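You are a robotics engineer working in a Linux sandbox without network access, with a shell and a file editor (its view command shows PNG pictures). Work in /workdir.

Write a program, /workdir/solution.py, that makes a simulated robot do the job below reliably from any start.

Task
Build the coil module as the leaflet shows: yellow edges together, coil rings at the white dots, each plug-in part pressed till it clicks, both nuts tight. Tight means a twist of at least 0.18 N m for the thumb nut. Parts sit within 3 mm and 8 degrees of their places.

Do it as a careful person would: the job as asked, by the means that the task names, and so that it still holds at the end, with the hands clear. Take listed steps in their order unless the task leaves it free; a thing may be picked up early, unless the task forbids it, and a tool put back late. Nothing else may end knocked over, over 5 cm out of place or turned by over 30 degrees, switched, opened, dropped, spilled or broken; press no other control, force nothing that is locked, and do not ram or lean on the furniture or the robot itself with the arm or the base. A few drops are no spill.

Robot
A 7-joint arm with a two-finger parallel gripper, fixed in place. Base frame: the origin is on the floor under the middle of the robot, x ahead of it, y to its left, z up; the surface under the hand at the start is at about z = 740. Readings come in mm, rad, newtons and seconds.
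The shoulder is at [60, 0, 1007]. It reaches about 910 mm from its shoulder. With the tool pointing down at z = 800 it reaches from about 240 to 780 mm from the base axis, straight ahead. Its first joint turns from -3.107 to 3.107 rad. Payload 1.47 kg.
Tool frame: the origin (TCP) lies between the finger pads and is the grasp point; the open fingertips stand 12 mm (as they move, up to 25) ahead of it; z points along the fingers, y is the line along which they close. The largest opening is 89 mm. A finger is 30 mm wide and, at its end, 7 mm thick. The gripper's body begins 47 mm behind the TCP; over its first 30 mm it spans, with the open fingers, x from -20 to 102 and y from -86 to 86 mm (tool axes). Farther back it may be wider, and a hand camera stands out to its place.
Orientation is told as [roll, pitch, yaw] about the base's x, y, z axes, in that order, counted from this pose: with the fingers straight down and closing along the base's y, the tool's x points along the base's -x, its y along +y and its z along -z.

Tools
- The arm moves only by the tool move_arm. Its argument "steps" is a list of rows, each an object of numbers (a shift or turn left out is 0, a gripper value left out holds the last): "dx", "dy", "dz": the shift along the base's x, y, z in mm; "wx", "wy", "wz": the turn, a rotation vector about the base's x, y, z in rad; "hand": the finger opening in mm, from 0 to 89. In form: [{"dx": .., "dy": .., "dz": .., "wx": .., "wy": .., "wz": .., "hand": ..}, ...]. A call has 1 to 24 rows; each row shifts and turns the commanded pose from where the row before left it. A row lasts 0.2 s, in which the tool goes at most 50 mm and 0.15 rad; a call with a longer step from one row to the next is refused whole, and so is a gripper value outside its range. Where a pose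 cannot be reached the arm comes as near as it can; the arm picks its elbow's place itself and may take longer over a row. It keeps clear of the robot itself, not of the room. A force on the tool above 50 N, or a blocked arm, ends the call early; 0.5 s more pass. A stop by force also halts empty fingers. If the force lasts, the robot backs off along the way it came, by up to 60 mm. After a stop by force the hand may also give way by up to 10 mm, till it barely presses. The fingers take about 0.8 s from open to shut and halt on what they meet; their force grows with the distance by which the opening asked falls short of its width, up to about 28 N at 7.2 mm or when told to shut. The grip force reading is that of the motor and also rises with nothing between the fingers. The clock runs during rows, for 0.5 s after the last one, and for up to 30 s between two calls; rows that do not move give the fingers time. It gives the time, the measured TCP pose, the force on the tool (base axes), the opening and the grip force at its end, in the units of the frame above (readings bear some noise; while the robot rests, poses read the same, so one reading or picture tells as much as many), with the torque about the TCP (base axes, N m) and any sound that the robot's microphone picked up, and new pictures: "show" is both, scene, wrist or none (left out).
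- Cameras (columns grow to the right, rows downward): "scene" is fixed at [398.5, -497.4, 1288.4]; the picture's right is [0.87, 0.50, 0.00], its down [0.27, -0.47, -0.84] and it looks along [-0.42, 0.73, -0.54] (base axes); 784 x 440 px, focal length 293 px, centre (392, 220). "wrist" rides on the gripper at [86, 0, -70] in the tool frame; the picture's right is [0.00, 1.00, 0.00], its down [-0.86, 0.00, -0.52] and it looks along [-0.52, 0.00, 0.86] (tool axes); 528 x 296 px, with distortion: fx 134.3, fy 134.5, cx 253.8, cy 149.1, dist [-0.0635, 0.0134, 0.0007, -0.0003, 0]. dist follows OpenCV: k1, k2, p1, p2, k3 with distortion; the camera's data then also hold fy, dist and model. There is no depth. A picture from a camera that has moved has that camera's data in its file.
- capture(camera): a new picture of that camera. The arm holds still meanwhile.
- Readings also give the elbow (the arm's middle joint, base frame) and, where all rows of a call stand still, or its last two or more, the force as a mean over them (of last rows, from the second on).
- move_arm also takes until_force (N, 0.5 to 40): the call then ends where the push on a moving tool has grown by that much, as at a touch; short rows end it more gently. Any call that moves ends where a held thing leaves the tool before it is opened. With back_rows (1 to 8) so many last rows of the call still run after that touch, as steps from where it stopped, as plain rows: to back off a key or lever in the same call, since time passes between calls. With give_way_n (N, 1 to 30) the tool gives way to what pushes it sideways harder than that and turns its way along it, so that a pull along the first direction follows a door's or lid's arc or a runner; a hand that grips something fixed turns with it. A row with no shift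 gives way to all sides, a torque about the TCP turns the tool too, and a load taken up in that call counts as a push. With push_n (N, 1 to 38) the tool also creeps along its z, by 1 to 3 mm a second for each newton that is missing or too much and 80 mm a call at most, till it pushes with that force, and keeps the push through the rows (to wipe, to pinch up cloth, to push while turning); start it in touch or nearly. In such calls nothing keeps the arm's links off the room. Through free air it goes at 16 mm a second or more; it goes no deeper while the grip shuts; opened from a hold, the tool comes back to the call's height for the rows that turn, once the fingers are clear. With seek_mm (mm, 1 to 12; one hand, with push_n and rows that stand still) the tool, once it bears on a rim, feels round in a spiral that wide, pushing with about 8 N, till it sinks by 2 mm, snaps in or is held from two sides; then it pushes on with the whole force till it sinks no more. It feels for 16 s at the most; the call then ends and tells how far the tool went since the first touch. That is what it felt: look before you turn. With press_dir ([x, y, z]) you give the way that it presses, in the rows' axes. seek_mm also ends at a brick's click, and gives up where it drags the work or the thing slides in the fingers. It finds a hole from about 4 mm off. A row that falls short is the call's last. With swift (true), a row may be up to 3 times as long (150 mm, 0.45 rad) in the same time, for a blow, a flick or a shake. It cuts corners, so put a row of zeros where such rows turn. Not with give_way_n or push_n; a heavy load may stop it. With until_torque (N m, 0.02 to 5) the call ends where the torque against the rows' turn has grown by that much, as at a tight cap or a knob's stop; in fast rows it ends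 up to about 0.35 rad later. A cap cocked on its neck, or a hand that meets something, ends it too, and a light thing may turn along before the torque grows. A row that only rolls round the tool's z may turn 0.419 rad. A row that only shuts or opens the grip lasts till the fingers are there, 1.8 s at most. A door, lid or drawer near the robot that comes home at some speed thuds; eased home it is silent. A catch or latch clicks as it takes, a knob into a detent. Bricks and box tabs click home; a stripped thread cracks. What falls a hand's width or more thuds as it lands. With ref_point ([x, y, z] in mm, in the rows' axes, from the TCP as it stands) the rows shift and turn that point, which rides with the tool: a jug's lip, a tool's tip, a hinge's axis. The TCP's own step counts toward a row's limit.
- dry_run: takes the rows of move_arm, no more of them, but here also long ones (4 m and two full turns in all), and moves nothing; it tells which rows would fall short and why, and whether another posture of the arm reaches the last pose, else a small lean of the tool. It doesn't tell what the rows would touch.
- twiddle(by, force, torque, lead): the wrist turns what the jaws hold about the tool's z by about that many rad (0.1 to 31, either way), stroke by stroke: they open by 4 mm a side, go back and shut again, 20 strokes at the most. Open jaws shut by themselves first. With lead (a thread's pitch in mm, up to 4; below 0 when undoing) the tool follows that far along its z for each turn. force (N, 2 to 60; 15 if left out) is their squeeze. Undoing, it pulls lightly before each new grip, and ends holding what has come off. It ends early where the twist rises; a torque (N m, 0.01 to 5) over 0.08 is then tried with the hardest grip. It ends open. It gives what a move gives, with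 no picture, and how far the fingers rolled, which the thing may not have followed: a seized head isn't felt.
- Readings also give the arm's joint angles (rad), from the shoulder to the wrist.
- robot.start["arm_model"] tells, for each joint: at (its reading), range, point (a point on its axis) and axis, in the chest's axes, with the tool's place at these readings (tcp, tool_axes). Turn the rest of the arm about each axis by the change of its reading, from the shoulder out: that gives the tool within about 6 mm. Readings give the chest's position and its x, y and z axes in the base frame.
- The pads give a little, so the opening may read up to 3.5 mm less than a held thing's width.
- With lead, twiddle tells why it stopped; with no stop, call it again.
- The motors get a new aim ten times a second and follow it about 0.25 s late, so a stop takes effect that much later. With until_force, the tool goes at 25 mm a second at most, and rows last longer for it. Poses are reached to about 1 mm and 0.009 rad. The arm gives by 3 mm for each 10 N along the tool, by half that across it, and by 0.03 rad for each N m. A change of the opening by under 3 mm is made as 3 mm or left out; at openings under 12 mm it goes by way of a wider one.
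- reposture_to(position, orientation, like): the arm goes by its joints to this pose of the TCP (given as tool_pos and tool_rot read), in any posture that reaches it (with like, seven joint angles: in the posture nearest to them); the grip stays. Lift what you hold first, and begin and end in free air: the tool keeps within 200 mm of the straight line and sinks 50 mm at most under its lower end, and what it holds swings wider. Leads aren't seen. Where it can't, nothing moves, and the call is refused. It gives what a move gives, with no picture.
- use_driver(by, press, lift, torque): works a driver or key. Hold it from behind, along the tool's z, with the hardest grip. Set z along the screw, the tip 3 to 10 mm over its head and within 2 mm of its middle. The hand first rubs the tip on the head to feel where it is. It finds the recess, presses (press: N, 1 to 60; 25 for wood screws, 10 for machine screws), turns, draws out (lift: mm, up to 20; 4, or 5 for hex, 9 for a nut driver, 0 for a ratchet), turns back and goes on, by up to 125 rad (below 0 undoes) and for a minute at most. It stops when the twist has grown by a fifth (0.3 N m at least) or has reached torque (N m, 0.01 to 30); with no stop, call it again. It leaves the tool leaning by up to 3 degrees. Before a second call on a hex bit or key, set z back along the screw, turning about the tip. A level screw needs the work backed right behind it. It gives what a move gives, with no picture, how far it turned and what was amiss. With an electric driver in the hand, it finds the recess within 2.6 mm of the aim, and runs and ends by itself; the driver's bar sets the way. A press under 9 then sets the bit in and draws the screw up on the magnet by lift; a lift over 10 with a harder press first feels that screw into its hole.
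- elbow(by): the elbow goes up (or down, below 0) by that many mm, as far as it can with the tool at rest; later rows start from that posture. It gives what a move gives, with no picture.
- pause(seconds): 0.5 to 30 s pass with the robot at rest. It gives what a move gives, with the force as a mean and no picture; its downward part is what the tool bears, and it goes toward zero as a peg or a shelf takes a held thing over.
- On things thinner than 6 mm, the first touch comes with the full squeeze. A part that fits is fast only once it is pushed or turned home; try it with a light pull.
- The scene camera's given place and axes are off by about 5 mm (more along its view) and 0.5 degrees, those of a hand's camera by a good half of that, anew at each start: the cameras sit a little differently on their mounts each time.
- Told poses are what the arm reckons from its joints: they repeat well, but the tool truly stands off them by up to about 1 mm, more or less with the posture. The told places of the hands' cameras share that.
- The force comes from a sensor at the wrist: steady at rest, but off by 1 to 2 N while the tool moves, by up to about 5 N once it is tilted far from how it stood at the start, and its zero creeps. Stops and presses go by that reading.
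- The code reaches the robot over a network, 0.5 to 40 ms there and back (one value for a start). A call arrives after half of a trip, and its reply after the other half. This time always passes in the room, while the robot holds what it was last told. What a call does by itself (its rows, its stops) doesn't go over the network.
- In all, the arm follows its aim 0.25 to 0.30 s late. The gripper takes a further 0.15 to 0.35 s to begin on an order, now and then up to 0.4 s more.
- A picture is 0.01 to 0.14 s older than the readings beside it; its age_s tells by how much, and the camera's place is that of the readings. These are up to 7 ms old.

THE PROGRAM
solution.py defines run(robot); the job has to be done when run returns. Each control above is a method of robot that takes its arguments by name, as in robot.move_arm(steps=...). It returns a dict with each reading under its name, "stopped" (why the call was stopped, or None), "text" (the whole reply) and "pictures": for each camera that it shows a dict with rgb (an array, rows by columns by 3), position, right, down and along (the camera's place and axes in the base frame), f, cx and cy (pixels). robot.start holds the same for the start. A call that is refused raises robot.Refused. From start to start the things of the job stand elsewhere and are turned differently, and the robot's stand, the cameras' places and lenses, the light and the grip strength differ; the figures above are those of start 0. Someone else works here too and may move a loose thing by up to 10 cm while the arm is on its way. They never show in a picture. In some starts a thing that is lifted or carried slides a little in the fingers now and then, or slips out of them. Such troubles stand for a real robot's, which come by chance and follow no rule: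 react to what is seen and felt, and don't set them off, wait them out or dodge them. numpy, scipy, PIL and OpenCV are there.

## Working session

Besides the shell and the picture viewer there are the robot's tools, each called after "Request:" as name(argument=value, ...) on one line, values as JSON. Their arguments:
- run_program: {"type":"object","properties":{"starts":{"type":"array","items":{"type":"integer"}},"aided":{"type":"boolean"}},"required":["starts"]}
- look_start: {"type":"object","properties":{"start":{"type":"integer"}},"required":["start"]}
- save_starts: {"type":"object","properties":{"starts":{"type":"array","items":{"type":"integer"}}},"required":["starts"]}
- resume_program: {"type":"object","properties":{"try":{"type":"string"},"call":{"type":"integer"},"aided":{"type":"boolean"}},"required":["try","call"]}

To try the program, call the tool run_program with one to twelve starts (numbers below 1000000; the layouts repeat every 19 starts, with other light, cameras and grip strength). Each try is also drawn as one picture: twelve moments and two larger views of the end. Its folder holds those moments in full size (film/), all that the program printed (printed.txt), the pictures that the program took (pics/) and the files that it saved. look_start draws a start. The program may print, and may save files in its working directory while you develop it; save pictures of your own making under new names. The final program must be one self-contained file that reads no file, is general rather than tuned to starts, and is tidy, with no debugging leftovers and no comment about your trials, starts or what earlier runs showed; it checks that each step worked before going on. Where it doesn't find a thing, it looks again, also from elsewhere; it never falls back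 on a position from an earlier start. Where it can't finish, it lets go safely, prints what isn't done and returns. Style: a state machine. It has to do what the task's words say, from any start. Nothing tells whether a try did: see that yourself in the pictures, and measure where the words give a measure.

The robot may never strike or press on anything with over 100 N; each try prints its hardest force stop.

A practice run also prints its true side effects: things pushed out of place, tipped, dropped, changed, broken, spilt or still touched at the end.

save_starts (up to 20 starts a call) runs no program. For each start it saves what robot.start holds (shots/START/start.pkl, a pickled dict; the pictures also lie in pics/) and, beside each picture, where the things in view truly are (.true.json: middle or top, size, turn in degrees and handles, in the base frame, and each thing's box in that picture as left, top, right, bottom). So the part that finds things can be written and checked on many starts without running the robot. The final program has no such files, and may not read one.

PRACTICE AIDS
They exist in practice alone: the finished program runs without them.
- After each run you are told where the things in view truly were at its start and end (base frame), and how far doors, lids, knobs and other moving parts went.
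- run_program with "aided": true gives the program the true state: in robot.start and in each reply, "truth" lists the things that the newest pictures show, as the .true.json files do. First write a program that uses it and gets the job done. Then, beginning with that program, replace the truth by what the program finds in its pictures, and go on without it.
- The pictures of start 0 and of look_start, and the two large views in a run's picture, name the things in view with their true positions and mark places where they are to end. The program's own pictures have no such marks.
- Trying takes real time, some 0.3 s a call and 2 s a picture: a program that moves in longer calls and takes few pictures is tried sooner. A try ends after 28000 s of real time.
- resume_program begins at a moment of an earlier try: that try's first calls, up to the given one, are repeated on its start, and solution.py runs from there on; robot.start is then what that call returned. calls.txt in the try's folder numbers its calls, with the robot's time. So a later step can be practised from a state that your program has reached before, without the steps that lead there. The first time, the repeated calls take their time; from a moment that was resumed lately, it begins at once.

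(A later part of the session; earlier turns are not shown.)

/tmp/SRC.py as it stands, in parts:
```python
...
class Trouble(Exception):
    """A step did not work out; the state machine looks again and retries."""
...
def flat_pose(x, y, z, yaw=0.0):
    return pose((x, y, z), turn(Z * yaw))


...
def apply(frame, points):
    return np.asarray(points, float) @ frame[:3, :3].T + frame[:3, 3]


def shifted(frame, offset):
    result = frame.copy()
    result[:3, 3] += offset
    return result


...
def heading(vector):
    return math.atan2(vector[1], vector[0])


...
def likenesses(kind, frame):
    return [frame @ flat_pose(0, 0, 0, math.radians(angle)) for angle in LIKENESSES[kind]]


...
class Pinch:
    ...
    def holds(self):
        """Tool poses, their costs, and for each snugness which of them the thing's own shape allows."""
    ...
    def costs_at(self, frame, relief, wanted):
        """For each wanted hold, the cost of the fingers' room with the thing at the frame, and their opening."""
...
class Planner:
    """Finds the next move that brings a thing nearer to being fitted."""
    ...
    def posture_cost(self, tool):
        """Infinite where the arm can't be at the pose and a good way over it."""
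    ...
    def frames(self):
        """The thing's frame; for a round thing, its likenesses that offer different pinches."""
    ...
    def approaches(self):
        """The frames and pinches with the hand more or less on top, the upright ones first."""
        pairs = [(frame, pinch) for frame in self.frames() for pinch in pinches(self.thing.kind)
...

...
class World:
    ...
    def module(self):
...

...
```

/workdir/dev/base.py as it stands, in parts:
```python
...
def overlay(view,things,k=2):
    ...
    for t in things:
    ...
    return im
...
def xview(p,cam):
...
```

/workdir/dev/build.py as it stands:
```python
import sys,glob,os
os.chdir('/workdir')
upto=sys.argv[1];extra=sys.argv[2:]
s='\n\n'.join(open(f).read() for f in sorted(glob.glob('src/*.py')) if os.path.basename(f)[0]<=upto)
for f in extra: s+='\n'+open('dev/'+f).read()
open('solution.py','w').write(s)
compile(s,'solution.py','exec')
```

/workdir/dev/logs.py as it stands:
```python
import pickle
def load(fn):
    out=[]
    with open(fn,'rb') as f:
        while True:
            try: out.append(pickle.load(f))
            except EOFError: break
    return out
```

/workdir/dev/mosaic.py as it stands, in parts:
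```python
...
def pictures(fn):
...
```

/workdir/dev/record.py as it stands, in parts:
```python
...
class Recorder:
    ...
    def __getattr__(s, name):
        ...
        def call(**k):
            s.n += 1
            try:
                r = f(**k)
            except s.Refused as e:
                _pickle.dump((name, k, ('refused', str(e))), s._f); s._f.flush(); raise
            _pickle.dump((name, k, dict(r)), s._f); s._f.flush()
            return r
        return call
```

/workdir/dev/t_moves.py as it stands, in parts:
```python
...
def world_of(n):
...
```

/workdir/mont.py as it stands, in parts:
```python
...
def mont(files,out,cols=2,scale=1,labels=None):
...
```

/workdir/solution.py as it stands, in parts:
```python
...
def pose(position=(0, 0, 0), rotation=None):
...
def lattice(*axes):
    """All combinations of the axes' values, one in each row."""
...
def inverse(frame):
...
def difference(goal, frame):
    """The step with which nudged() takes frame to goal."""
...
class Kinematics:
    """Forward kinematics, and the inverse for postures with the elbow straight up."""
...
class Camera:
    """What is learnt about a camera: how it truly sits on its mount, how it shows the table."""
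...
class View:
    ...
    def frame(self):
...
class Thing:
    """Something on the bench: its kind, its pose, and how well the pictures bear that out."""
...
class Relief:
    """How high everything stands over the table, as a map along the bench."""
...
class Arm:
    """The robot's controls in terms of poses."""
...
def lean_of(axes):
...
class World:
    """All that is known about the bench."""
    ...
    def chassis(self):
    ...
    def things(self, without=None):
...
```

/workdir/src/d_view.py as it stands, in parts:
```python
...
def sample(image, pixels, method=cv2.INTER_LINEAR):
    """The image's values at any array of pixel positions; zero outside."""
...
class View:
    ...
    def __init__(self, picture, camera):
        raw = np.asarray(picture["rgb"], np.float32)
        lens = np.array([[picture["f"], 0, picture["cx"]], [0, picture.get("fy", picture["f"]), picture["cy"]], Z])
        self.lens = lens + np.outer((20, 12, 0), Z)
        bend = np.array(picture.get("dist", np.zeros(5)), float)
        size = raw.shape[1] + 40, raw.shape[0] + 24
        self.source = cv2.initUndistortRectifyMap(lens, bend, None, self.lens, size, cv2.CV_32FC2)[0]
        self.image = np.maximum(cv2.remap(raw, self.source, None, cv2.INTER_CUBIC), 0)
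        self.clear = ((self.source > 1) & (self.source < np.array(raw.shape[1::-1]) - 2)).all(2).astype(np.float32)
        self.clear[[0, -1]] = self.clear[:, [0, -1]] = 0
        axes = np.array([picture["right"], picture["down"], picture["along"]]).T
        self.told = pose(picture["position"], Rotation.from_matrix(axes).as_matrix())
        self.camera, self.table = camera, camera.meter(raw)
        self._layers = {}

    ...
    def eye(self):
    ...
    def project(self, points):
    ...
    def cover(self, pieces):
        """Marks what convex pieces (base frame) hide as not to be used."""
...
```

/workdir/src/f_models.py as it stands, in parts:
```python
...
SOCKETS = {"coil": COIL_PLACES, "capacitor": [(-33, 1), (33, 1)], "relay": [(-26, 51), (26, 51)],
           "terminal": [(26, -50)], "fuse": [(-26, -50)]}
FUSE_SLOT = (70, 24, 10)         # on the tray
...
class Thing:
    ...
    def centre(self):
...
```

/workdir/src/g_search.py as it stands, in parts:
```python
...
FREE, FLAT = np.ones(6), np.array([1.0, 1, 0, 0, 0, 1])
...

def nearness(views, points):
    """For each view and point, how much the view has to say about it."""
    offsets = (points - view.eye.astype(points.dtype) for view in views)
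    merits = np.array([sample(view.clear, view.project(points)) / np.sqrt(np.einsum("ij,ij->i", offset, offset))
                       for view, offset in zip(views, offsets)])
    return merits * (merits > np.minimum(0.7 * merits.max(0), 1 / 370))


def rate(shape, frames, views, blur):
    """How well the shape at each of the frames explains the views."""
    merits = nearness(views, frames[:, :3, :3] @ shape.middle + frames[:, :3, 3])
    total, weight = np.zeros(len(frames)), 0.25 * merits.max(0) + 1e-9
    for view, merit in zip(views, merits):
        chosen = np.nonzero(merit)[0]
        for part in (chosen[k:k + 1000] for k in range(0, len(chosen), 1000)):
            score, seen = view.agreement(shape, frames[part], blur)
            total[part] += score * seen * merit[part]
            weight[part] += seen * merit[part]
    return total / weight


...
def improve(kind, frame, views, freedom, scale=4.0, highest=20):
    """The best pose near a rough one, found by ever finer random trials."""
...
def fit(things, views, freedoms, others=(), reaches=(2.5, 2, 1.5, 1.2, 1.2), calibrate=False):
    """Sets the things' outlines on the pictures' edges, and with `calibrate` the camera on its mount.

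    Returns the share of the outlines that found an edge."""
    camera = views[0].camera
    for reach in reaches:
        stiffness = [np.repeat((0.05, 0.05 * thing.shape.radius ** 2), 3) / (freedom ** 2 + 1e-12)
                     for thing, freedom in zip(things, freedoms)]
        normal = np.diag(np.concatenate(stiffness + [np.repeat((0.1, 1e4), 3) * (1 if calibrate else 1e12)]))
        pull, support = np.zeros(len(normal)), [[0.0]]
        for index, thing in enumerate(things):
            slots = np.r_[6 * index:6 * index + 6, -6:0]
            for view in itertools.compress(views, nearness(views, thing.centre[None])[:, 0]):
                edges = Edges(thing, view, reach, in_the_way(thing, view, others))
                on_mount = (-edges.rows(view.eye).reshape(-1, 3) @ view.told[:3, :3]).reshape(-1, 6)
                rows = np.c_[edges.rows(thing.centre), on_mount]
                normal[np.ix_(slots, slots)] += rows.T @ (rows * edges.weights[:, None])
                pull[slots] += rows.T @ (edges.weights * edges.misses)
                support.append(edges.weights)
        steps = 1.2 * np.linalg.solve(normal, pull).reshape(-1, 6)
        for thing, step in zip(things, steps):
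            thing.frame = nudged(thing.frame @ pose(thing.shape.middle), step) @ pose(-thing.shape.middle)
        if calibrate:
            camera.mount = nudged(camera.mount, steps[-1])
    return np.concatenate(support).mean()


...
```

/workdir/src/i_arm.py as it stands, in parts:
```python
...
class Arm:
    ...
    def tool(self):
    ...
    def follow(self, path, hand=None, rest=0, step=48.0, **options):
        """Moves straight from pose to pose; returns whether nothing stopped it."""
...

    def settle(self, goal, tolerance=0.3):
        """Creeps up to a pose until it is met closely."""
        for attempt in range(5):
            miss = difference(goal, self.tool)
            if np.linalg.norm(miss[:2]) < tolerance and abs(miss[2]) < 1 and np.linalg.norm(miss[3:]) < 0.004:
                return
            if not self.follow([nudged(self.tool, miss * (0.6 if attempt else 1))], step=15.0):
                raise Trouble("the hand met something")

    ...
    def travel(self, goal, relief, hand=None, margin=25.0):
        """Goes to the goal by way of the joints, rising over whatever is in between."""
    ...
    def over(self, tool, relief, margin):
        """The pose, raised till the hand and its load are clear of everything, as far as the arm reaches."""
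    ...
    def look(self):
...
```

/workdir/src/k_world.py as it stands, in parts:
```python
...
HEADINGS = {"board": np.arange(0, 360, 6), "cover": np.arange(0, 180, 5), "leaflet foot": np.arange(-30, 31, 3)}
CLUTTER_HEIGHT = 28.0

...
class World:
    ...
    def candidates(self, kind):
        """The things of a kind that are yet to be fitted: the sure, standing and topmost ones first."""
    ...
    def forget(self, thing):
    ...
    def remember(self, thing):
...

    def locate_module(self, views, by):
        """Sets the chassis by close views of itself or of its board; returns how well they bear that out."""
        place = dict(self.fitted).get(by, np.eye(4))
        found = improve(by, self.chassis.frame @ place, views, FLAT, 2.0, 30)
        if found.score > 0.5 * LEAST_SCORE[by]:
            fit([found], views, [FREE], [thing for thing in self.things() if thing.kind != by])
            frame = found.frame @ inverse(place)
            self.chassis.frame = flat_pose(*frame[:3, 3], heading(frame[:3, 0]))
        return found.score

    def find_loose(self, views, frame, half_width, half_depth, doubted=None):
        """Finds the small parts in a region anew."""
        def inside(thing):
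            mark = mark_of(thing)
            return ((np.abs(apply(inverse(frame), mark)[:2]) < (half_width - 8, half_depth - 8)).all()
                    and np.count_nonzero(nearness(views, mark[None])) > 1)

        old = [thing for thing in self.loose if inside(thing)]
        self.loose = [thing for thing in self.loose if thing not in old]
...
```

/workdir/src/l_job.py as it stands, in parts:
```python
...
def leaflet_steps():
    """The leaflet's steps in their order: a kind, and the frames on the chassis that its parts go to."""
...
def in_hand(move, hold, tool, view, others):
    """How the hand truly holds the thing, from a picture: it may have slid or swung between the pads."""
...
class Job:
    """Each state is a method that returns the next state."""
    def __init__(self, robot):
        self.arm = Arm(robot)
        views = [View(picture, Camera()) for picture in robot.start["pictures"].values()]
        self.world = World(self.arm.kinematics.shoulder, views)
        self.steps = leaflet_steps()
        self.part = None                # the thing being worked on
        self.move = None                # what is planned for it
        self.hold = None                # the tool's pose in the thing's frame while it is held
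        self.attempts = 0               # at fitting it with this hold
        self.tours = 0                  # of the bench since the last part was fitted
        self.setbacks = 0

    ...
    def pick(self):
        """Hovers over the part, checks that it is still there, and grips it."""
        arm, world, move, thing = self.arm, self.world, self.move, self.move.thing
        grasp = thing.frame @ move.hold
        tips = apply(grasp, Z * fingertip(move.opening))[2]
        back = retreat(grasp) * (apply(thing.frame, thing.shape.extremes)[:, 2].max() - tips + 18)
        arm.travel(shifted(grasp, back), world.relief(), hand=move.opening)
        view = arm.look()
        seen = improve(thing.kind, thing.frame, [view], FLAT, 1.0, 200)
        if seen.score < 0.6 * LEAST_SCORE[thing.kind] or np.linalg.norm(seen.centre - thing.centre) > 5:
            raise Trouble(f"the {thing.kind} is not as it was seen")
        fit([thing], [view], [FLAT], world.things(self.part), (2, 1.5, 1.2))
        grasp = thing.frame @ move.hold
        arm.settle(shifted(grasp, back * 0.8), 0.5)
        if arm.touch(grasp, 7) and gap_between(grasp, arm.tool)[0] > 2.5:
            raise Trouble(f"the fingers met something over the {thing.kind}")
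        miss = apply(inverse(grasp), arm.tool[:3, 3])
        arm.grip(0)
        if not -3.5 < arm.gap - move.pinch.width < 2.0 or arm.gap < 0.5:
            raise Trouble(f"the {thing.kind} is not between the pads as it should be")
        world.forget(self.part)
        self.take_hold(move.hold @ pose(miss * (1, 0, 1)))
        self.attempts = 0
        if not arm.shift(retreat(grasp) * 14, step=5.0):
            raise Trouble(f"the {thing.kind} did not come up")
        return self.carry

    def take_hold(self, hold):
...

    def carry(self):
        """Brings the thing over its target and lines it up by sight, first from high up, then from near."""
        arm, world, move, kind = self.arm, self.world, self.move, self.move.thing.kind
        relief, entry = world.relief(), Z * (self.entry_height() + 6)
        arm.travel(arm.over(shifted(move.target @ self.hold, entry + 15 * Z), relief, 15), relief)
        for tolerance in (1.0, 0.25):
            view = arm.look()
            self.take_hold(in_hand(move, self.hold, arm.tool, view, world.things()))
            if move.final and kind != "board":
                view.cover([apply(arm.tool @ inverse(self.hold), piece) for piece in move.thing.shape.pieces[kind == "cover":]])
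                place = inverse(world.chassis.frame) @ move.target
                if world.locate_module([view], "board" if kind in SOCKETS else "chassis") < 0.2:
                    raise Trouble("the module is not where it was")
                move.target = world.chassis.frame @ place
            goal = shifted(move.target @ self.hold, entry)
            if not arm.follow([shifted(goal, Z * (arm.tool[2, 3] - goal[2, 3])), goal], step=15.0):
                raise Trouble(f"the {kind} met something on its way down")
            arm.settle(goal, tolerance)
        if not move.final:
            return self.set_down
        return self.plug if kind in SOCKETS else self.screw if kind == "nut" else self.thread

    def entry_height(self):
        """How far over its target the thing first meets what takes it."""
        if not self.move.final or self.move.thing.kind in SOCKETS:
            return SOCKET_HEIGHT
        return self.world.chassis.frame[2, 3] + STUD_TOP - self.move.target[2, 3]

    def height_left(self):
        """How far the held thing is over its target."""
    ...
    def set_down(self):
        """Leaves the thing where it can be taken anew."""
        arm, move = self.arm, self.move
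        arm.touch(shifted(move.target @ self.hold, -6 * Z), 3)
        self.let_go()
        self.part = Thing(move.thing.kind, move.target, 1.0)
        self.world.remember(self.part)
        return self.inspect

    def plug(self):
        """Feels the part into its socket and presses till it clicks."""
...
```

```bash
cd /workdir && export OMP_NUM_THREADS=1 && (nohup python dev/t_moves.py q 0 1 2 3 4 5 > /tmp/a.txt 2>&1 &) ; (nohup python dev/t_moves.py q 7 12 13 16 18 > /tmp/b.txt 2>&1 &) 
cat > dev/trace.py <<'E'

import base64 as _b64, zlib as _zlib, sys as _sys
_LOG = open('trace.txt', 'w')
_print = print
def note(*a): _print(*a, file=_LOG, flush=True)
def print(*a): note('!!', *a); _print(*a)
np.set_printoptions(precision=1, suppress=True, linewidth=200)
def _plain(t): return (t.kind, t.frame, float(t.score))
def _state(job):
    w = dict(job.world.__dict__); w.pop('cells')
    w['big'] = {k: _plain(t) for k, t in w['big'].items()}; w['loose'] = [_plain(t) for t in w['loose']]
    return dict(world=w, mount=job.arm.camera.mount, table=job.arm.camera.table, kin=job.arm.kinematics.__dict__,
                part=job.part and _plain(job.part))
def _restore(robot, S):
    job = Job.__new__(Job); arm = job.arm = Arm.__new__(Arm)
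    arm.robot, arm.reading, arm.heard, arm.load = robot, robot.start, '', np.zeros((0, 3))
    arm.kinematics = Kinematics.__new__(Kinematics); arm.kinematics.__dict__.update(S['kin'])
    arm.camera = Camera(); arm.camera.mount, arm.camera.table = S['mount'], S['table']
    w = job.world = World.__new__(World); w.__dict__.update(S['world'])
    size = np.array(Relief.SIZE) // 4
    w.cells = (lattice(*map(np.arange, size), [0]) * 4 * Relief.CELL + Relief.CORNER).reshape(*size, 3)
    w.big = {k: Thing(*t) for k, t in w.big.items()}; w.loose = [Thing(*t) for t in w.loose]
    job.begin()
    return job
def _desc(m):
    a = m.thing.frame @ m.hold; b = m.target @ m.hold
    return '%s %s w%.0f o%d/%d lean %.0f>%.0f c%.1f hold %s' % ('FIT' if m.final else 'stop', m.thing.kind, m.pinch.width, m.opening, m.release, np.degrees(lean_of(a)), np.degrees(lean_of(b)), m.cost, m.hold[:3, 3])
def _instrument(job, rec, base=0):
    import functools as ft
    t0 = _time.time()
    for name in [n for n in STATES if hasattr(job, n)]:
        def make(f, name):
            @ft.wraps(f)
            def g():
                if name == 'choose':
                    open('state_%04d.pkl' % (rec.n + base), 'wb').write(_zlib.compress(_pickle.dumps(_state(job))))
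                    if STOP(job): return None
                note('[%d t=%.0f r=%.0f] %s' % (rec.n + base, job.arm.reading['time'], _time.time() - t0, name))
                r = f()
                if name == 'plan' and job.move: note('   ', _desc(job.move))
                if name == 'inspect': note('    %s %.2f at %s tilt %.0f' % (job.part.kind, job.part.score, job.part.centre, np.degrees(np.arccos(np.clip(job.part.frame[2, 2], -1, 1)))), _near_truth(job, job.part))
                if name == 'survey': note('   ', ' '.join('%s %.0f' % (t.kind[:4], 100 * t.score) for t in job.world.things()))
                return r
            return g
        setattr(job, name, make(getattr(job, name), name))
    call = job.arm.call
    def traced(control, **k):
        r = call(control, **k); R = job.arm.reading
        special = control == 'twiddle' or 'push_n' in k or 'until_force' in k or not r or R.get('heard') or (control == 'move_arm' and k['steps'] and set(k['steps'][0]) == {'hand'})
        if special:
            left = ' left %.1f off %s' % (job.height_left(), (job.arm.tool @ inverse(job.hold) - job.move.target)[:2, 3]) if job.hold is not None and job.height_left() < 130 and np.linalg.norm((job.arm.tool @ inverse(job.hold) - job.move.target)[:2, 3]) < 20 else ''
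            text = R['text'].split('\n')[0][:230] if control == 'twiddle' or 'push_n' in k else ''
            note('      %d %s F%s gap %.1f%s' % (rec.n + base, {a: b for a, b in k.items() if a not in ('steps', 'press_dir')} or k['steps'][0].get('hand', ''), np.array(R['contact_force']), R['finger_gap'], left), R.get('heard') or '', (R['stopped'] or '')[:60], text)
        return r
    job.arm.call = traced
    G = globals()
    def spy(name, say):
        f = G[name]
        def g(*a, **k):
            r = f(*a, **k); note('     ', name, say(r, *a)); return r
        G[name] = g
    def slip(r, move, hold, tool, *a):
        d = difference(inverse(r) @ pose(move.thing.shape.middle), inverse(hold) @ pose(move.thing.shape.middle)); return '%s %s' % (d[:3], np.degrees(d[3:]))
    spy('in_hand', slip); spy('seating', lambda r, *a: '%.1f %.2f' % r[:2])
    lm = job.world.locate_module
    def located(views, by):
        a = job.world.chassis.frame; r = lm(views, by); d = difference(job.world.chassis.frame, a); note('      module by %s %.2f %s %.2f' % (by, r, d[:3], np.degrees(d[5]))); return r
    job.world.__class__.locate_module, job.world.__class__._lm = (lambda s, v, b: located(v, b)), None
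def _near_truth(job, thing):
    T = job.arm.robot.truth
    d = [np.array(t['centre']) - thing.centre for t in T or [] if 'centre' in t]
    return 'truth off %s' % min(d, key=np.linalg.norm) if d else ''
STATES = 'survey search choose inspect plan pick carry set_down plug tamp thread screw try_again verify recover give_up finish draw_chassis nudge put_back'.split()
def STOP(job): return False
def SETUP(job): pass
RESUME = None
def run(robot):
    rec = Recorder(robot)
    if RESUME:
        job = _restore(rec, _pickle.loads(_zlib.decompress(_b64.b64decode(RESUME[1])))); _instrument(job, rec, RESUME[0]); SETUP(job); first = job.choose
    else:
        job = Job(rec); _instrument(job, rec); SETUP(job); first = job.survey
    try: job.run(first)
    except Exception: note(_tb.format_exc()); raise
    note('END', [k for k, _ in job.world.fitted])
E
python - <<'E'
s=open('/workdir/dev/record.py').read()
s=s.replace("s.n = 0\n","s.n = 0; s.truth = None\n").replace("            _pickle.dump((name, k, dict(r)), s._f); s._f.flush()\n","            _pickle.dump((name, k, dict(r)), s._f); s._f.flush(); s.truth = r.get('truth') or s.truth\n")
open('/workdir/dev/record.py','w').write(s)
s=open('/workdir/src/l_job.py').read()
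s=s.replace('''        self.steps = leaflet_steps()
        self.part = None ''','''        self.begin()

    def begin(self):
        self.steps = leaflet_steps()
        self.part = None ''')
open('/workdir/src/l_job.py','w').write(s)
open('/workdir/dev/build.py','w').write('''import sys,glob,os,base64
"""build.py [final] [resume=<try>:<call>] [code...]"""
os.chdir('/workdir')
s='\\n\\n'.join(open(f).read() for f in sorted(glob.glob('src/*.py')))
if 'final' not in sys.argv:
    s+='\\n'+open('dev/record.py').read()+open('dev/trace.py').read()
    for a in sys.argv[1:]:
        if a.startswith('resume='):
            t,c=a[7:].split(':');s+='RESUME = (%d, %r)\\n'%(int(c),base64.b64encode(open('runs/%s/state_%04d.pkl'%(t,int(c)),'rb').read()).decode())
        elif a.endswith('.py'): s+='\\n'+open('dev/'+a).read()
        else: s+='\\n'+a+'\\n'
open('solution.py','w').write(s)
compile(s,'solution.py','exec')
''')
E
python dev/build.py "def STOP(job): return len(job.world.fitted)>=4 or job.setbacks>3" ; python - <<'E'
import sys;sys.path.insert(0,'/workdir/dev')
from logs import load
L=load('/workdir/runs/015_start11/log.pkl');print([r['truth'][0] for n,k,r in L if n=='capture'][0])
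E
```

```text
{'name': 'module chassis', 'centre': [414.0, 403.0, 796.0], 'size': [290.0, 174.0, 113.0], 'yaw': -43.0, 'tilt': 0, 'foot_top_z': [740.0, 853.0]}
```

Request:
run_program(starts=[11], aided=true)

```text
start 11: the program ran to its end; ended at 532 s after 289 calls; force stops 0; side effects: none; picture: runs/017_start11/film.png
truly, at the start (base frame, mm): module chassis middle [414.0, 403.0, 796.0], turned -43.0 degrees; circuit board middle [206.0, 648.0, 776.0], turned -52.0 degrees; spacer sleeve middle [237.0, 323.0, 788.0], turned -43.0 degrees; spacer sleeve middle [369.0, 201.0, 788.0], turned -43.0 degrees; guard cover middle [670.0, 173.0, 767.0], turned 44.0 degrees; plug-in coil middle [-57.0, 477.0, 745.0], turned -43.0 degrees; plug-in coil middle [-1.0, 438.0, 747.0], turned -49.0 degrees; plug-in coil middle [73.0, 395.0, 752.0], turned -103.0 degrees; plug-in coil middle [146.0, 358.0, 750.0], turned -117.0 degrees; plug-in coil middle [37.0, 600.0, 752.0], turned 38.0 degrees; plug-in coil middle [92.0, 521.0, 783.0], turned -43.0 degrees; plug-in coil middle [138.0, 479.0, 783.0], turned -43.0 degrees; plug-in coil middle [229.0, 393.0, 752.0], turned -141.0 degrees; capacitor middle [400.0, 185.0, 749.0], turned -18.0 degrees; capacitor middle [316.0, 125.0, 749.0], turned -70.0 degrees; relay middle [534.0, 264.0, 746.0], turned -12.0 degrees
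truly, at the end (base frame, mm): module chassis middle [414.0, 403.0, 796.0], turned -43.0 degrees; circuit board middle [414.0, 403.0, 776.0], turned -43.0 degrees; spacer sleeve middle [237.0, 323.0, 788.0], turned -43.0 degrees; spacer sleeve middle [369.0, 201.0, 788.0], turned -43.0 degrees; guard cover middle [670.0, 173.0, 767.0], turned 44.0 degrees; plug-in coil middle [-57.0, 477.0, 745.0], turned -43.0 degrees; plug-in coil middle [-1.0, 438.0, 747.0], turned -49.0 degrees; plug-in coil middle [73.0, 395.0, 752.0], turned -103.0 degrees; plug-in coil middle [146.0, 358.0, 750.0], turned -117.0 degrees; plug-in coil middle [298.0, 526.0, 773.0], turned 17.0 degrees; plug-in coil middle [462.0, 336.0, 795.0], turned -43.0 degrees; plug-in coil middle [439.0, 312.0, 795.0], turned -43.0 degrees; plug-in coil middle [229.0, 393.0, 752.0], turned -141.0 degrees; capacitor middle [400.0, 185.0, 749.0], turned -18.0 degrees; capacitor middle [316.0, 125.0, 749.0], turned -70.0 degrees; relay middle [534.0, 264.0, 746.0], turned -12.0 degrees
pick: the coil is not as it was seen
carry: the module is not where it was
carry: the module is not where it was
carry: the way was blocked: stopped in row 19: the held thing left the tool; the commanded pose is now the measured one
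the coil is not where it was
```

```bash
cd /workdir; cat runs/017_start11/trace.txt; cat /tmp/a.txt /tmp/b.txt
```

```text
[0 t=0 r=0] survey
    leaf 51 chas 62 rack 62 tray 62 hold 54 boar 55 cove 59 cove 44 nut 75 slee 68 rela 67 slee 67 fuse 66 capa 66 rela 65 term 65 nut 63 coil 55 coil 54 coil 52 coil 52 coil 51 capa 51 coil 49 coil 48 coil 47 term 44
[45 t=60 r=163] choose
[45 t=60 r=163] inspect
    board 0.65 at [206.8 648.4 776.3] tilt 1 truth off [-0.8 -0.4 -0.3]
[54 t=112 r=202] plan
    FIT board w20 o32/32 lean 1>0 c0.6 hold [ 0.  0. 34.]
[54 t=112 r=203] pick
      63 {'until_force': 7} F[ 0.1 -0.5  1.2] gap 32.5   
      64 0.0 F[0.3 0.4 0.2] gap 20.0   
[65 t=131 r=222] carry
      in_hand [-0.4  0.  -0.9] [-0. -1.  0.]
      in_hand [-0.1 -0.   0.1] [-0.   1.3  0. ]
[76 t=142 r=239] thread
      77 {'until_force': 5} F[ 0.4  0.3 -2.4] gap 20.0 left 81.7 off [-0.2  0.2]  stopped in row 6: the force on the tool changed by as much a 
      78 {'push_n': 8, 'seek_mm': 4} F[ 0.2  0.  -2.3] gap 20.0 left 1.6 off [0.1 0.4]   time: 156.3
      79 {'until_force': 5} F[ 0.  -0.2 -2.2] gap 20.0 left 0.9 off [0.1 0.6]  stopped in row 2: the force on the tool changed by as much a 
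      80 32.0 F[ 0.1 -0.1  0.1] gap 31.6 left 1.0 off [0.2 0.6]   
[81 t=160 r=258] verify
      seating -0.5 0.48
[82 t=160 r=260] choose
[82 t=160 r=260] inspect
    coil 0.51 at [138.  478.3 785. ] tilt 1 truth off [-0.   0.7 -2. ]
[90 t=176 r=278] plan
    FIT coil w2 o14/14 lean 1>0 c0.3 hold [-9.5  0.  39.9]
[90 t=176 r=279] pick
!! pick: the coil is not as it was seen
[92 t=181 r=284] recover
      93 14.0 F[0.1 0.  0.2] gap 13.6   
[94 t=184 r=286] inspect
    coil 0.49 at [137.9 478.6 785. ] tilt 1 truth off [ 0.1  0.4 -2. ]
[101 t=197 r=302] plan
    FIT coil w2 o14/14 lean 1>0 c0.3 hold [-9.5  0.  39.9]
[101 t=197 r=303] pick
      107 {'until_force': 7} F[-0.2 -0.1  0.2] gap 13.6   
      108 0.0 F[0.  0.1 0.2] gap 2.3   
[109 t=216 r=322] carry
      in_hand [-0.   0.  -0.7] [ 0.  -0.1  0. ]
      module by board 0.40 [-0.1  0.7  1.1] -0.01
      in_hand [ 0.1 -0.   6. ] [-0.   0.6 -0. ]
      module by board 0.35 [ 0.2 -0.  -0.2] -0.00
[119 t=226 r=344] plug
      120 {'until_force': 4} F[-0.1 -0.1  1.3] gap 2.3 left 2.5 off [-0.2  0.3]  stopped in row 3: the force on the tool changed by as much a 
      121 {'push_n': 24, 'seek_mm': 4} F[-0.2 -0.5  1.9] gap 2.3 left -4.7 off [-0.8  0.3] snap stopped in row 3: it sank and bears again, or is held from t time: 233.4
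      122 14.0 F[0.  0.3 0.2] gap 13.9 left -5.2 off [0.4 0.4]   
[123 t=236 r=360] verify
      seating -0.5 0.27
[124 t=236 r=361] choose
[124 t=236 r=361] inspect
    coil 0.51 at [ 92.9 521.2 784.9] tilt 1 truth off [-0.9 -0.2 -1.9]
[133 t=254 r=381] plan
    FIT coil w2 o14/14 lean 1>0 c0.3 hold [-9.5  0.  39.9]
[133 t=254 r=381] pick
      138 {'until_force': 7} F[0.  0.1 0.1] gap 13.9   
      139 0.0 F[-0.5 -0.4  0.1] gap 2.3   
[140 t=271 r=399] carry
      in_hand [-0.   0.  -0.6] [-0.  -0.1 -0. ]
      module by board 0.41 [-0.4 -1.4 -0.4] -0.08
      in_hand [0.1 0.  5.5] [ 0.   0.4 -0. ]
      module by board 0.36 [0.6 0.2 0.4] 0.13
[151 t=284 r=425] plug
      152 {'until_force': 4} F[-0.8 -0.8  1.8] gap 2.3 left 4.1 off [-0.1  0.7]  stopped in row 3: the force on the tool changed by as much a 
      153 {'push_n': 24, 'seek_mm': 4} F[ 0.  -0.2  1.6] gap 2.3 left -3.3 off [-0.1  0.8] snap stopped in row 3: it sank and bears again, or is held from t time: 290.6
      154 14.0 F[0.  0.1 0.1] gap 13.9 left -4.0 off [0.6 0.8]   
[155 t=293 r=443] verify
      seating 0.0 0.31
[156 t=293 r=444] choose
[156 t=293 r=444] inspect
    coil 0.61 at [ 37.1 600.5 752. ] tilt 84 truth off [-0.1 -0.5  0. ]
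[163 t=310 r=464] plan
    stop coil w7 o19/19 lean 14>75 c4.1 hold [19.  26.4 55.4]
[163 t=310 r=474] pick
      167 {'until_force': 7} F[0.1 0.4 0.1] gap 18.8   
      168 0.0 F[0.1 0.2 0. ] gap 6.7   
[169 t=330 r=488] carry
      in_hand [-1.7  0.   0.5] [-0.  -0.2 -0. ]
      in_hand [-0.2 -0.  -0.2] [-0.  -0.3  0. ]
[186 t=348 r=516] set_down
      187 {'until_force': 3} F[ 0.4 -0.4  0.1] gap 6.4 left -2.1 off [ 0.9 -0.3]  stopped in row 5: the force on the tool changed by as much a 
      188 19.0 F[ 0.2 -0.3 -0.5] gap 18.8 left -2.1 off [ 0.9 -0.3]   
[189 t=352 r=520] inspect
    coil 0.58 at [-66.3 583.  774.8] tilt 0 truth off [ 0.3 -0.  -1.8]
[196 t=367 r=541] plan
    FIT coil w2 o14/14 lean 0>0 c0.3 hold [-9.5  0.  39.9]
[196 t=367 r=541] pick
      204 {'until_force': 7} F[-0.1  0.  -0.5] gap 13.9   
      205 0.0 F[ 0.1 -0.1 -0.3] gap 2.3   
[206 t=383 r=557] carry
      in_hand [-0.   0.  -1.6] [ 0.  -0.3  0. ]
      module by board 0.37 [-1.1 -1.6 -0.1] 1.00
      in_hand [-0.  -0.  -3.3] [-0.   0.2 -0. ]
      module by board 0.00 [0. 0. 0.] 0.00
!! carry: the module is not where it was
[212 t=394 r=579] recover
[212 t=394 r=579] carry
      in_hand [ 0.1 -0.   3.5] [ 0. -0. -0.]
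      in_hand [ 0.  -0.   0.7] [-0.  0.  0.]
[224 t=409 r=610] set_down
      225 {'until_force': 3} F[ 0.3 -0.3  0.6] gap 2.3 left 0.3 off [-0.2 -0.4]  stopped in row 4: the force on the tool changed by as much a 
      226 14.0 F[0.3 0.  0.1] gap 13.9 left 0.3 off [-0.2 -0.4]   
[227 t=414 r=616] inspect
    coil 0.59 at [-66.8 582.8 774.5] tilt 0 truth off [-0.2  0.2 -1.5]
[234 t=431 r=635] plan
    FIT coil w2 o14/14 lean 0>0 c0.3 hold [-9.5  0.  39.9]
[234 t=431 r=635] pick
      242 {'until_force': 7} F[0.5 0.1 0.2] gap 13.9   
      243 0.0 F[0.2 0.2 0.5] gap 2.3   
[244 t=448 r=652] carry
      in_hand [-0.   0.  -1.1] [ 0.  -0.5 -0. ]
      module by board 0.35 [0.1 0.  0. ] 0.19
      in_hand [-0.   0.   4.7] [0.  0.8 0. ]
      module by board 0.00 [0. 0. 0.] 0.00
!! carry: the module is not where it was
[251 t=459 r=674] recover
[251 t=459 r=674] carry
      in_hand [-0.2  0.  -4.3] [ 0.  -0.5 -0. ]
      in_hand [-0.  -0.  -0.7] [-0.   0.2 -0. ]
[258 t=471 r=695] set_down
      259 {'until_force': 3} F[ 0.4 -0.5  0.6] gap 2.3 left 1.4 off [0.  0.4]  stopped in row 5: the force on the tool changed by as much a 
      260 14.0 F[0.4 0.  0. ] gap 13.9 left 1.4 off [0.  0.4]   
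[261 t=476 r=700] inspect
    coil 0.60 at [-67.1 583.2 773.9] tilt 0 truth off [ 0.1 -0.2 -0.9]
[267 t=492 r=716] plan
    FIT coil w2 o14/14 lean 0>0 c0.3 hold [-9.5  0.  39.9]
[267 t=492 r=716] pick
      275 {'until_force': 7} F[0.5 0.1 0. ] gap 13.9   
      276 0.0 F[0.7 0.3 0.1] gap 2.3   
[277 t=509 r=732] carry
      278  F[ 0.5  0.2 -0.3] gap 0.0 thud stopped in row 19: the held thing left the tool; the command 
!! carry: the way was blocked: stopped in row 19: the held thing left the tool; the commanded pose is now the measured one
[278 t=513 r=738] recover
      279 14.0 F[ 0.7  0.4 -0.2] gap 13.9   
[280 t=515 r=739] inspect
!! the coil is not where it was
    coil 0.00 at [347.8 496.2 783.5] tilt 0 truth off [-49.8  29.8 -10.5]
END ['board', 'coil', 'coil']
0 31 moves 112s Fcoi w7 o15/19 56>15 c5.9 | scoi w7 o19/19 52>45 c4.7 | scoi w7 o15/19 5>0 c4.4 | scoi w7 o19/19 52>38 c4.1 | ster w31 o39/43 54>38 c4.5 | sfus w29 o34/37 51>37 c6.7
1 28 moves 274s scoi w7 o19/19 11>83 c6.2 | scoi w7 o19/19 45>30 c3.8 | scoi w7 o19/19 43>45 c4.8 | scoi w7 o19/19 16>68 c4.4 | scap w18 o23/30 18>75 c5.6 | srel w29 o41/41 30>60 c3.9 | 
   !!STUCK fuse [([452.0, 548.0, 21.0], 74)]
 | 
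   !!STUCK nut [([21.0, 139.0, 14.0], 169)]

2 32 moves 125s scoi w7 o19/19 1>75 c3.6 | scoi w7 o19/19 6>83 c4.1 | scoi w7 o19/19 40>45 c3.9 | scap w18 o23/30 25>68 c5.9 | srel w29 o37/41 24>68 c4.4 | ster w31 o43/43 16>75 c3.5 | sfus w29 o37/37 52>37 c5.4
3 30 moves 122s scoi w7 o19/19 7>75 c3.6 | scoi w7 o19/19 57>38 c5.5 | srel w29 o41/41 23>68 c3.8 | srel w29 o41/41 30>60 c4.0 | ster w31 o43/43 52>38 c3.7 | sfus w29 o37/41 43>45 c4.7
4 33 moves 142s scoi w7 o15/19 15>15 c4.5 | scoi w46 o54/58 16>15 c5.5 | srel w29 o41/41 38>52 c3.9 | srel w29 o41/41 14>75 c3.8 | ster w31 o43/43 52>38 c3.9 | sfus w29 o37/37 53>37 c5.6 | 
   !!STUCK fuse [([345.0, 131.0, 24.0], 0)]

/workdir/dev/t_moves.py:23: RuntimeWarning: invalid value encountered in arccos
  out.append('\n   !!STUCK %s %s\n'%(kind,[(apply(inverse(w.bench),t.centre).round().tolist(),int(np.degrees(np.arccos(t.frame[2,2])))) for t in w.candidates(kind)]))
Traceback (most recent call last):
  File "/workdir/dev/t_moves.py", line 33, in <module>
    for n in map(int,sys.argv[2:]): sim(n,sys.argv[1]=='v')
                                    ~~~^^^^^^^^^^^^^^^^^^^^
  File "/workdir/dev/t_moves.py", line 23, in sim
    out.append('\n   !!STUCK %s %s\n'%(kind,[(apply(inverse(w.bench),t.centre).round().tolist(),int(np.degrees(np.arccos(t.frame[2,2])))) for t in w.candidates(kind)]))
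                                                                                                ~~~^^^^^^^^^^^^^^^^^^^^^^^^^^^^^^^^^^^^^
ValueError: cannot convert float NaN to integer
```

```bash
cd /workdir && export OMP_NUM_THREADS=1 && cat >> dev/base.py <<'E'
import zlib
def state(run,call=None):
    fs=sorted(glob.glob('runs/%s/state_*.pkl'%run));f=[x for x in fs if call is None or int(x[-8:-4])<=call][-1]
    S=pickle.loads(zlib.decompress(open(f,'rb').read()))
    kin=Kinematics.__new__(Kinematics);kin.__dict__.update(S['kin']);cam=Camera();cam.mount,cam.table=S['mount'],S['table']
    w=World.__new__(World);w.__dict__.update(S['world']);size=np.array(Relief.SIZE)//4
    w.cells=(lattice(*map(np.arange,size),[0])*4*Relief.CELL+Relief.CORNER).reshape(*size,3)
    w.big={k:Thing(*t) for k,t in w.big.items()};w.loose=[Thing(*t) for t in w.loose]
    return kin,cam,w
def views_of(run,cam,a,b,base=0):
    out=[]
    for p in pictures('runs/%s/log.pkl'%run)[1]:
        if a<=p['call']+base<=b: v=xview(p,cam);v.call=p['call']+base;v.truth=p['truth'];out.append(v)
    return out
E
cat > /tmp/m.py <<'E'
exec(open('dev/base.py').read())
R='017_start11';kin,cam,w=state(R,156)
V=views_of(R,cam,206,212)+views_of(R,cam,281,289);print([v.call for v in V])
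ims=[overlay(v,w.module(),1.35) for v in V[:2]]+[overlay(v,w.things(),1.35) for v in V[2:4]]
mont(ims,'v/m.png',2)
print([t for t in V[-1].truth if t['name']=='plug-in coil'])
E
python /tmp/m.py
```

```text
[210, 212, 283, 286, 289]
[{'name': 'plug-in coil', 'centre': [-57.0, 477.0, 745.0], 'size': [46.0, 17.0, 67.0], 'yaw': -43.0, 'tilt': 88, 'foot_top_z': [736.0, 755.0]}, {'name': 'plug-in coil', 'centre': [-1.0, 438.0, 747.0], 'size': [46.0, 17.0, 67.0], 'yaw': -49.0, 'tilt': 84, 'foot_top_z': [736.0, 759.0]}, {'name': 'plug-in coil', 'centre': [73.0, 395.0, 752.0], 'size': [46.0, 17.0, 67.0], 'yaw': -103.0, 'tilt': 85, 'foot_top_z': [736.0, 768.0]}, {'name': 'plug-in coil', 'centre': [146.0, 358.0, 750.0], 'size': [46.0, 17.0, 67.0], 'yaw': -117.0, 'tilt': 84, 'foot_top_z': [736.0, 765.0]}, {'name': 'plug-in coil', 'centre': [298.0, 526.0, 773.0], 'size': [46.0, 17.0, 67.0], 'yaw': 17.0, 'tilt': 0, 'foot_top_z': [740.0, 807.0]}, {'name': 'plug-in coil', 'centre': [462.0, 336.0, 795.0], 'size': [46.0, 17.0, 67.0], 'yaw': -43.0, 'tilt': 1, 'foot_top_z': [761.0, 828.0]}, {'name': 'plug-in coil', 'centre': [439.0, 312.0, 795.0], 'size': [46.0, 17.0, 67.0], 'yaw': -43.0, 'tilt': 0, 'foot_top_z': [761.0, 828.0]}, {'name': 'plug-in coil', 'centre': [229.0, 393.0, 752.0], 'size': [46.0, 17.0, 67.0], 'yaw': -141.0, 'tilt': 75, 'foot_top_z': [736.0, 769.0]}]
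```

View /workdir/v/m.png

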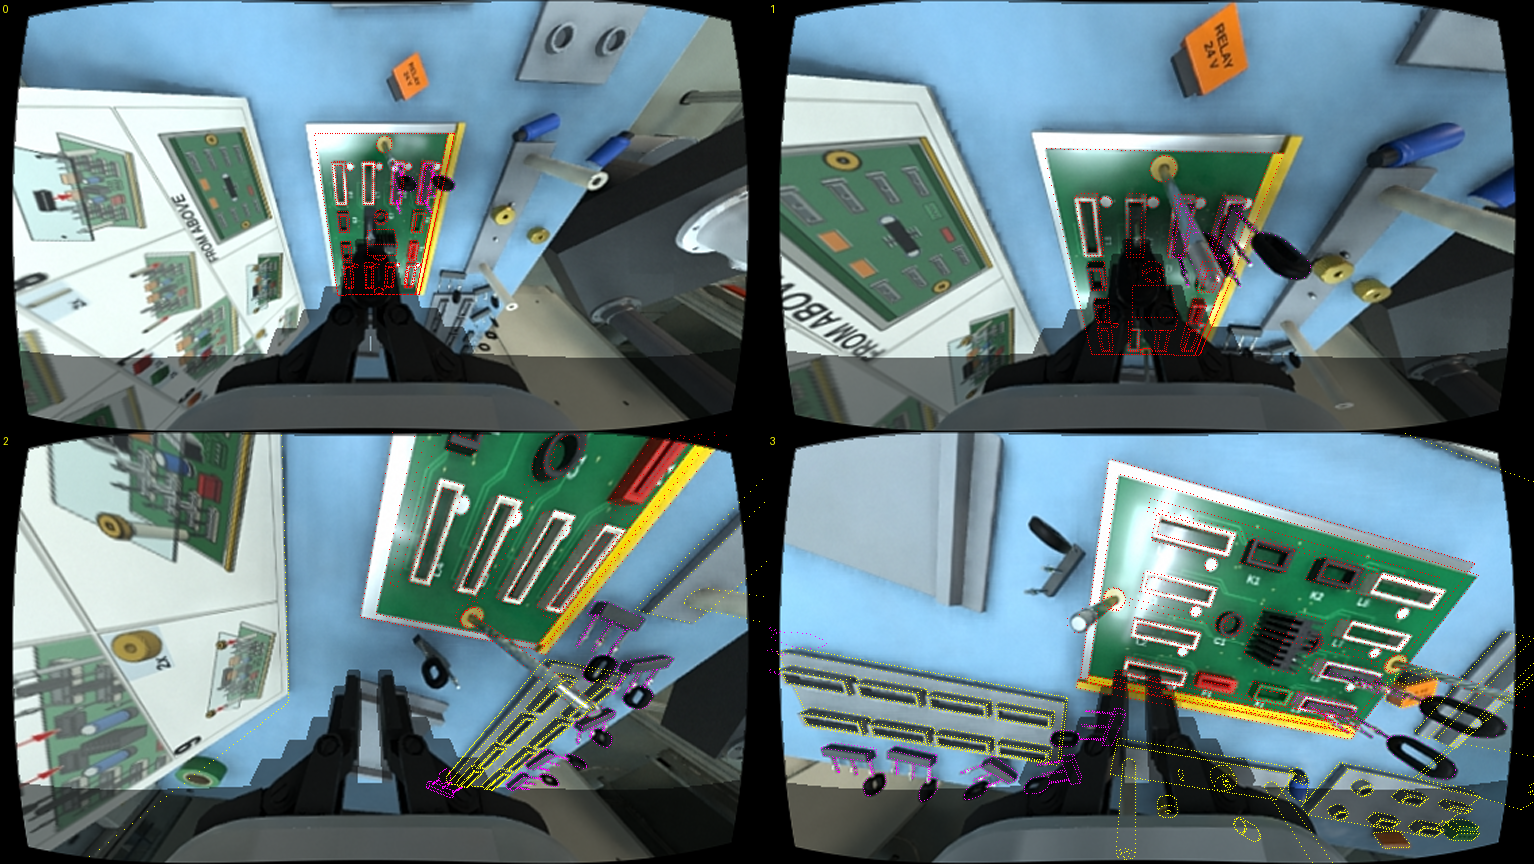

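```bash
cd /workdir && export OMP_NUM_THREADS=1 && python - <<'E'
s=open('src/d_view.py').read()
s=s.replace('''        self.clear[[0, -1]] = self.clear[:, [0, -1]] = 0
''','''        self.clear[[0, -1]] = self.clear[:, [0, -1]] = 0
        self.within = self.clear.copy()
''')
open('src/d_view.py','w').write(s)
s=open('src/g_search.py').read()
s=s.replace('''def nearness(views, points):
    """For each view and point, how much the view has to say about it."""
''','''def nearness(views, points, mask="clear"):
    """For each view and point, how much the view has to say about it."""
''').replace('''    merits = np.array([sample(view.clear, view.project(points)) / np.sqrt(np.einsum("ij,ij->i", offset, offset))''','''    merits = np.array([sample(getattr(view, mask), view.project(points)) / np.sqrt(np.einsum("ij,ij->i", offset, offset))''')
s=s.replace("nearness(views, frames[:, :3, :3] @ shape.middle + frames[:, :3, 3])",'nearness(views, frames[:, :3, :3] @ shape.middle + frames[:, :3, 3], "within")')
s=s.replace("nearness(views, thing.centre[None])[:, 0]",'nearness(views, thing.centre[None], "within")[:, 0]')
open('src/g_search.py','w').write(s)
s=open('src/k_world.py').read()
a=s.index('    def locate_module');b=s.index('    def find_loose')
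s=s[:a]+'''    def locate_module(self, views, by):
        """Sets the chassis by close views of itself or of its board; returns how well they bear that out."""
        place = dict(self.fitted).get(by, np.eye(4))
        found = Thing(by, self.chassis.frame @ place)
        found.score = rate(found.shape, found.frame[None], views, 0.8)[0]
        rival = improve(by, found.frame, views, FLAT, 3.0, 30)
        if rival.score > found.score + 0.06:
            found = rival
        if found.score > MODULE_SCORE:
            fit([found], views, [FREE], [thing for thing in self.things() if thing.kind != by], (2, 1.5, 1.2, 1.2))
            frame = found.frame @ inverse(place)
            self.chassis.frame = flat_pose(*frame[:3, 3], heading(frame[:3, 0]))
        return found.score

'''+s[b:]
s=s.replace("CLUTTER_HEIGHT = 28.0","MODULE_SCORE = 0.2\nCLUTTER_HEIGHT = 28.0")
open('src/k_world.py','w').write(s)
s=open('src/i_arm.py').read()
s=s.replace("def settle(self, goal, tolerance=0.3):","def settle(self, goal, tolerance=0.4):").replace("for attempt in range(5):","for attempt in range(3):").replace("np.linalg.norm(miss[3:]) < 0.004","np.linalg.norm(miss[3:]) < 0.006").replace("abs(miss[2]) < 1 and","abs(miss[2]) < 2 and")
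open('src/i_arm.py','w').write(s)
s=open('src/l_job.py').read()
s=s.replace("        arm.settle(shifted(grasp, back * 0.8), 0.5)\n","        arm.settle(shifted(grasp, back * 0.8), 0.8)\n")
a=s.index('    def carry');b=s.index('        if not move.final:\n            return self.set_down')
s=s[:a]+'''    def carry(self):
        """Brings the thing over its target and lines it up by sight, first from high up, then from near."""
        arm, move, kind = self.arm, self.move, self.move.thing.kind
        relief, entry = self.world.relief(), Z * (self.entry_height() + 6)
        arm.travel(arm.over(shifted(move.target @ self.hold, entry + 15 * Z), relief, 15), relief)
        view = arm.look()
        self.take_hold(in_hand(move, self.hold, arm.tool, view, self.world.things()))
        self.aim(view)
        goal = shifted(move.target @ self.hold, entry)
        if not arm.follow([shifted(goal, Z * max(0, arm.tool[2, 3] - goal[2, 3] - 10)), shifted(goal, 12 * Z), goal], step=25.0):
            raise Trouble(f"the {kind} met something on its way down")
        if move.final and kind != "board":
            self.aim(arm.look())
        arm.settle(shifted(move.target @ self.hold, entry), 0.4 if move.final else 1.0)
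'''+s[b:]
s=s.replace('''    def entry_height(self):''','''    def aim(self, view):
        """Corrects the target by where the picture shows the module."""
        world, move, kind = self.world, self.move, self.move.thing.kind
        if move.final and kind != "board":
            held = self.arm.tool @ inverse(self.hold)
            view.cover([apply(held, piece) for piece in move.thing.shape.pieces[kind == "cover":]])
            place = inverse(world.chassis.frame) @ move.target
            if world.locate_module([view], "board" if kind in SOCKETS else "chassis") < MODULE_SCORE:
                raise Trouble("the module is not where it was")
            move.target = world.chassis.frame @ place

    def entry_height(self):''')
s=s.replace('''        self.world.remember(self.part)
        return self.inspect

    def plug''','''        self.world.remember(self.part)
        return self.plan if move.thing.kind in SOCKETS and move.target[2, 2] > 0.999 else self.inspect

    def plug''')
open('src/l_job.py','w').write(s)
s=open('dev/trace.py').read()
s=s.replace("return '%s %s' % (d[:3], np.degrees(d[3:]))","return '%s %s' % (d[:3], np.degrees(d[3:])) + _held_truth(job, Thing(move.thing.kind, tool @ inverse(r)), tool)")
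s=s.replace("STATES =","""def _held_truth(job, thing, tool):
    T = [t for t in job.arm.robot.truth or [] if 'centre' in t]
    t = min(T, key=lambda t: np.linalg.norm(t['centre'] - thing.centre), default=None)
    if t is None or np.linalg.norm(t['centre'] - thing.centre) > 25: return ''
    return ' truth off(tool) %s tilt %s/%.0f' % ((t['centre'] - thing.centre) @ tool[:3, :3], t.get('tilt'), np.degrees(np.arccos(min(1, thing.frame[2, 2]))))
STATES =""")
open('dev/trace.py','w').write(s)
s=open('dev/t_moves.py').read()
s=s.replace("np.arccos(t.frame[2,2])","np.arccos(min(1,t.frame[2,2]))")
open('dev/t_moves.py','w').write(s)
E
cat /tmp/a.txt | tail -1; pkill -f t_moves; (nohup python dev/t_moves.py q 12 13 16 18 7 > /tmp/b.txt 2>&1 &) 
cat > /tmp/m.py <<'E'
exec(open('dev/t_moves.py').read().split('if __name__')[0])
kin,w=world_of(4)
for k,pl in leaflet_steps()[:5]:
    for t in w.candidates(k): w.forget(t)
    w.fitted+=[(k,p) for p in pl]
for t in w.candidates('fuse'): w.forget(t)
t=Thing('fuse',w.big['tray'].frame@pose(FUSE_SLOT));w.remember(t)
P=Planner(kin,w.relief(t),t);goal=w.chassis.frame@leaflet_steps()[5][1][0]
for f,p in P.approaches()[:8]:
    c,o=P.pick(f,p);tools=p.holds[0]
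    print(p.width,int(np.degrees(lean_of(f[:3,:3]@p.axes))),c.min(),P.posture_cost(f@tools[0]),[(p.costs_at(g,P.relief,np.isfinite(c))[0].min(),P.posture_cost(g@tools[0])) for g in likenesses('fuse',goal)])
im=np.clip(P.relief.map.T[::-1]*3,0,255).astype(np.uint8)[150:560,150:1000];cv2.imwrite('v/m.png',cv2.resize(cv2.applyColorMap(im,cv2.COLORMAP_TURBO),None,fx=1.4,fy=1.4))
E
python /tmp/m.py
```

```text
8.5 0 0.3524455156038058 0.1029841417093893 [(np.float64(0.0), np.float64(0.0)), (np.float64(0.0), np.float64(0.0))]
8.5 0 0.27777777778053153 0.0 [(np.float64(0.0), np.float64(0.0)), (np.float64(0.0), np.float64(0.0))]
8.5 7 0.7552121388817437 0.24023809541148156 [(np.float64(0.0), np.float64(0.0)), (np.float64(0.0), np.float64(0.0))]
8.5 7 0.5328414007669178 0.0 [(np.float64(0.0), np.float64(0.0)), (np.float64(0.0), np.float64(0.0))]
8.5 7 0.5328414007669178 0.0 [(np.float64(0.0), np.float64(0.0)), (np.float64(0.0), np.float64(0.0))]
8.5 7 0.5328414007669178 0.0 [(np.float64(0.0), np.float64(0.0)), (np.float64(0.0), np.float64(0.0))]
8.5 14 1.0853526390685728 0.32842144891238534 [(np.float64(0.0), np.float64(0.0)), (np.float64(0.0), np.float64(0.0))]
8.5 14 0.7662630694893363 0.0 [(np.float64(0.0), np.float64(0.0)), (np.float64(0.0), np.float64(0.0))]
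```

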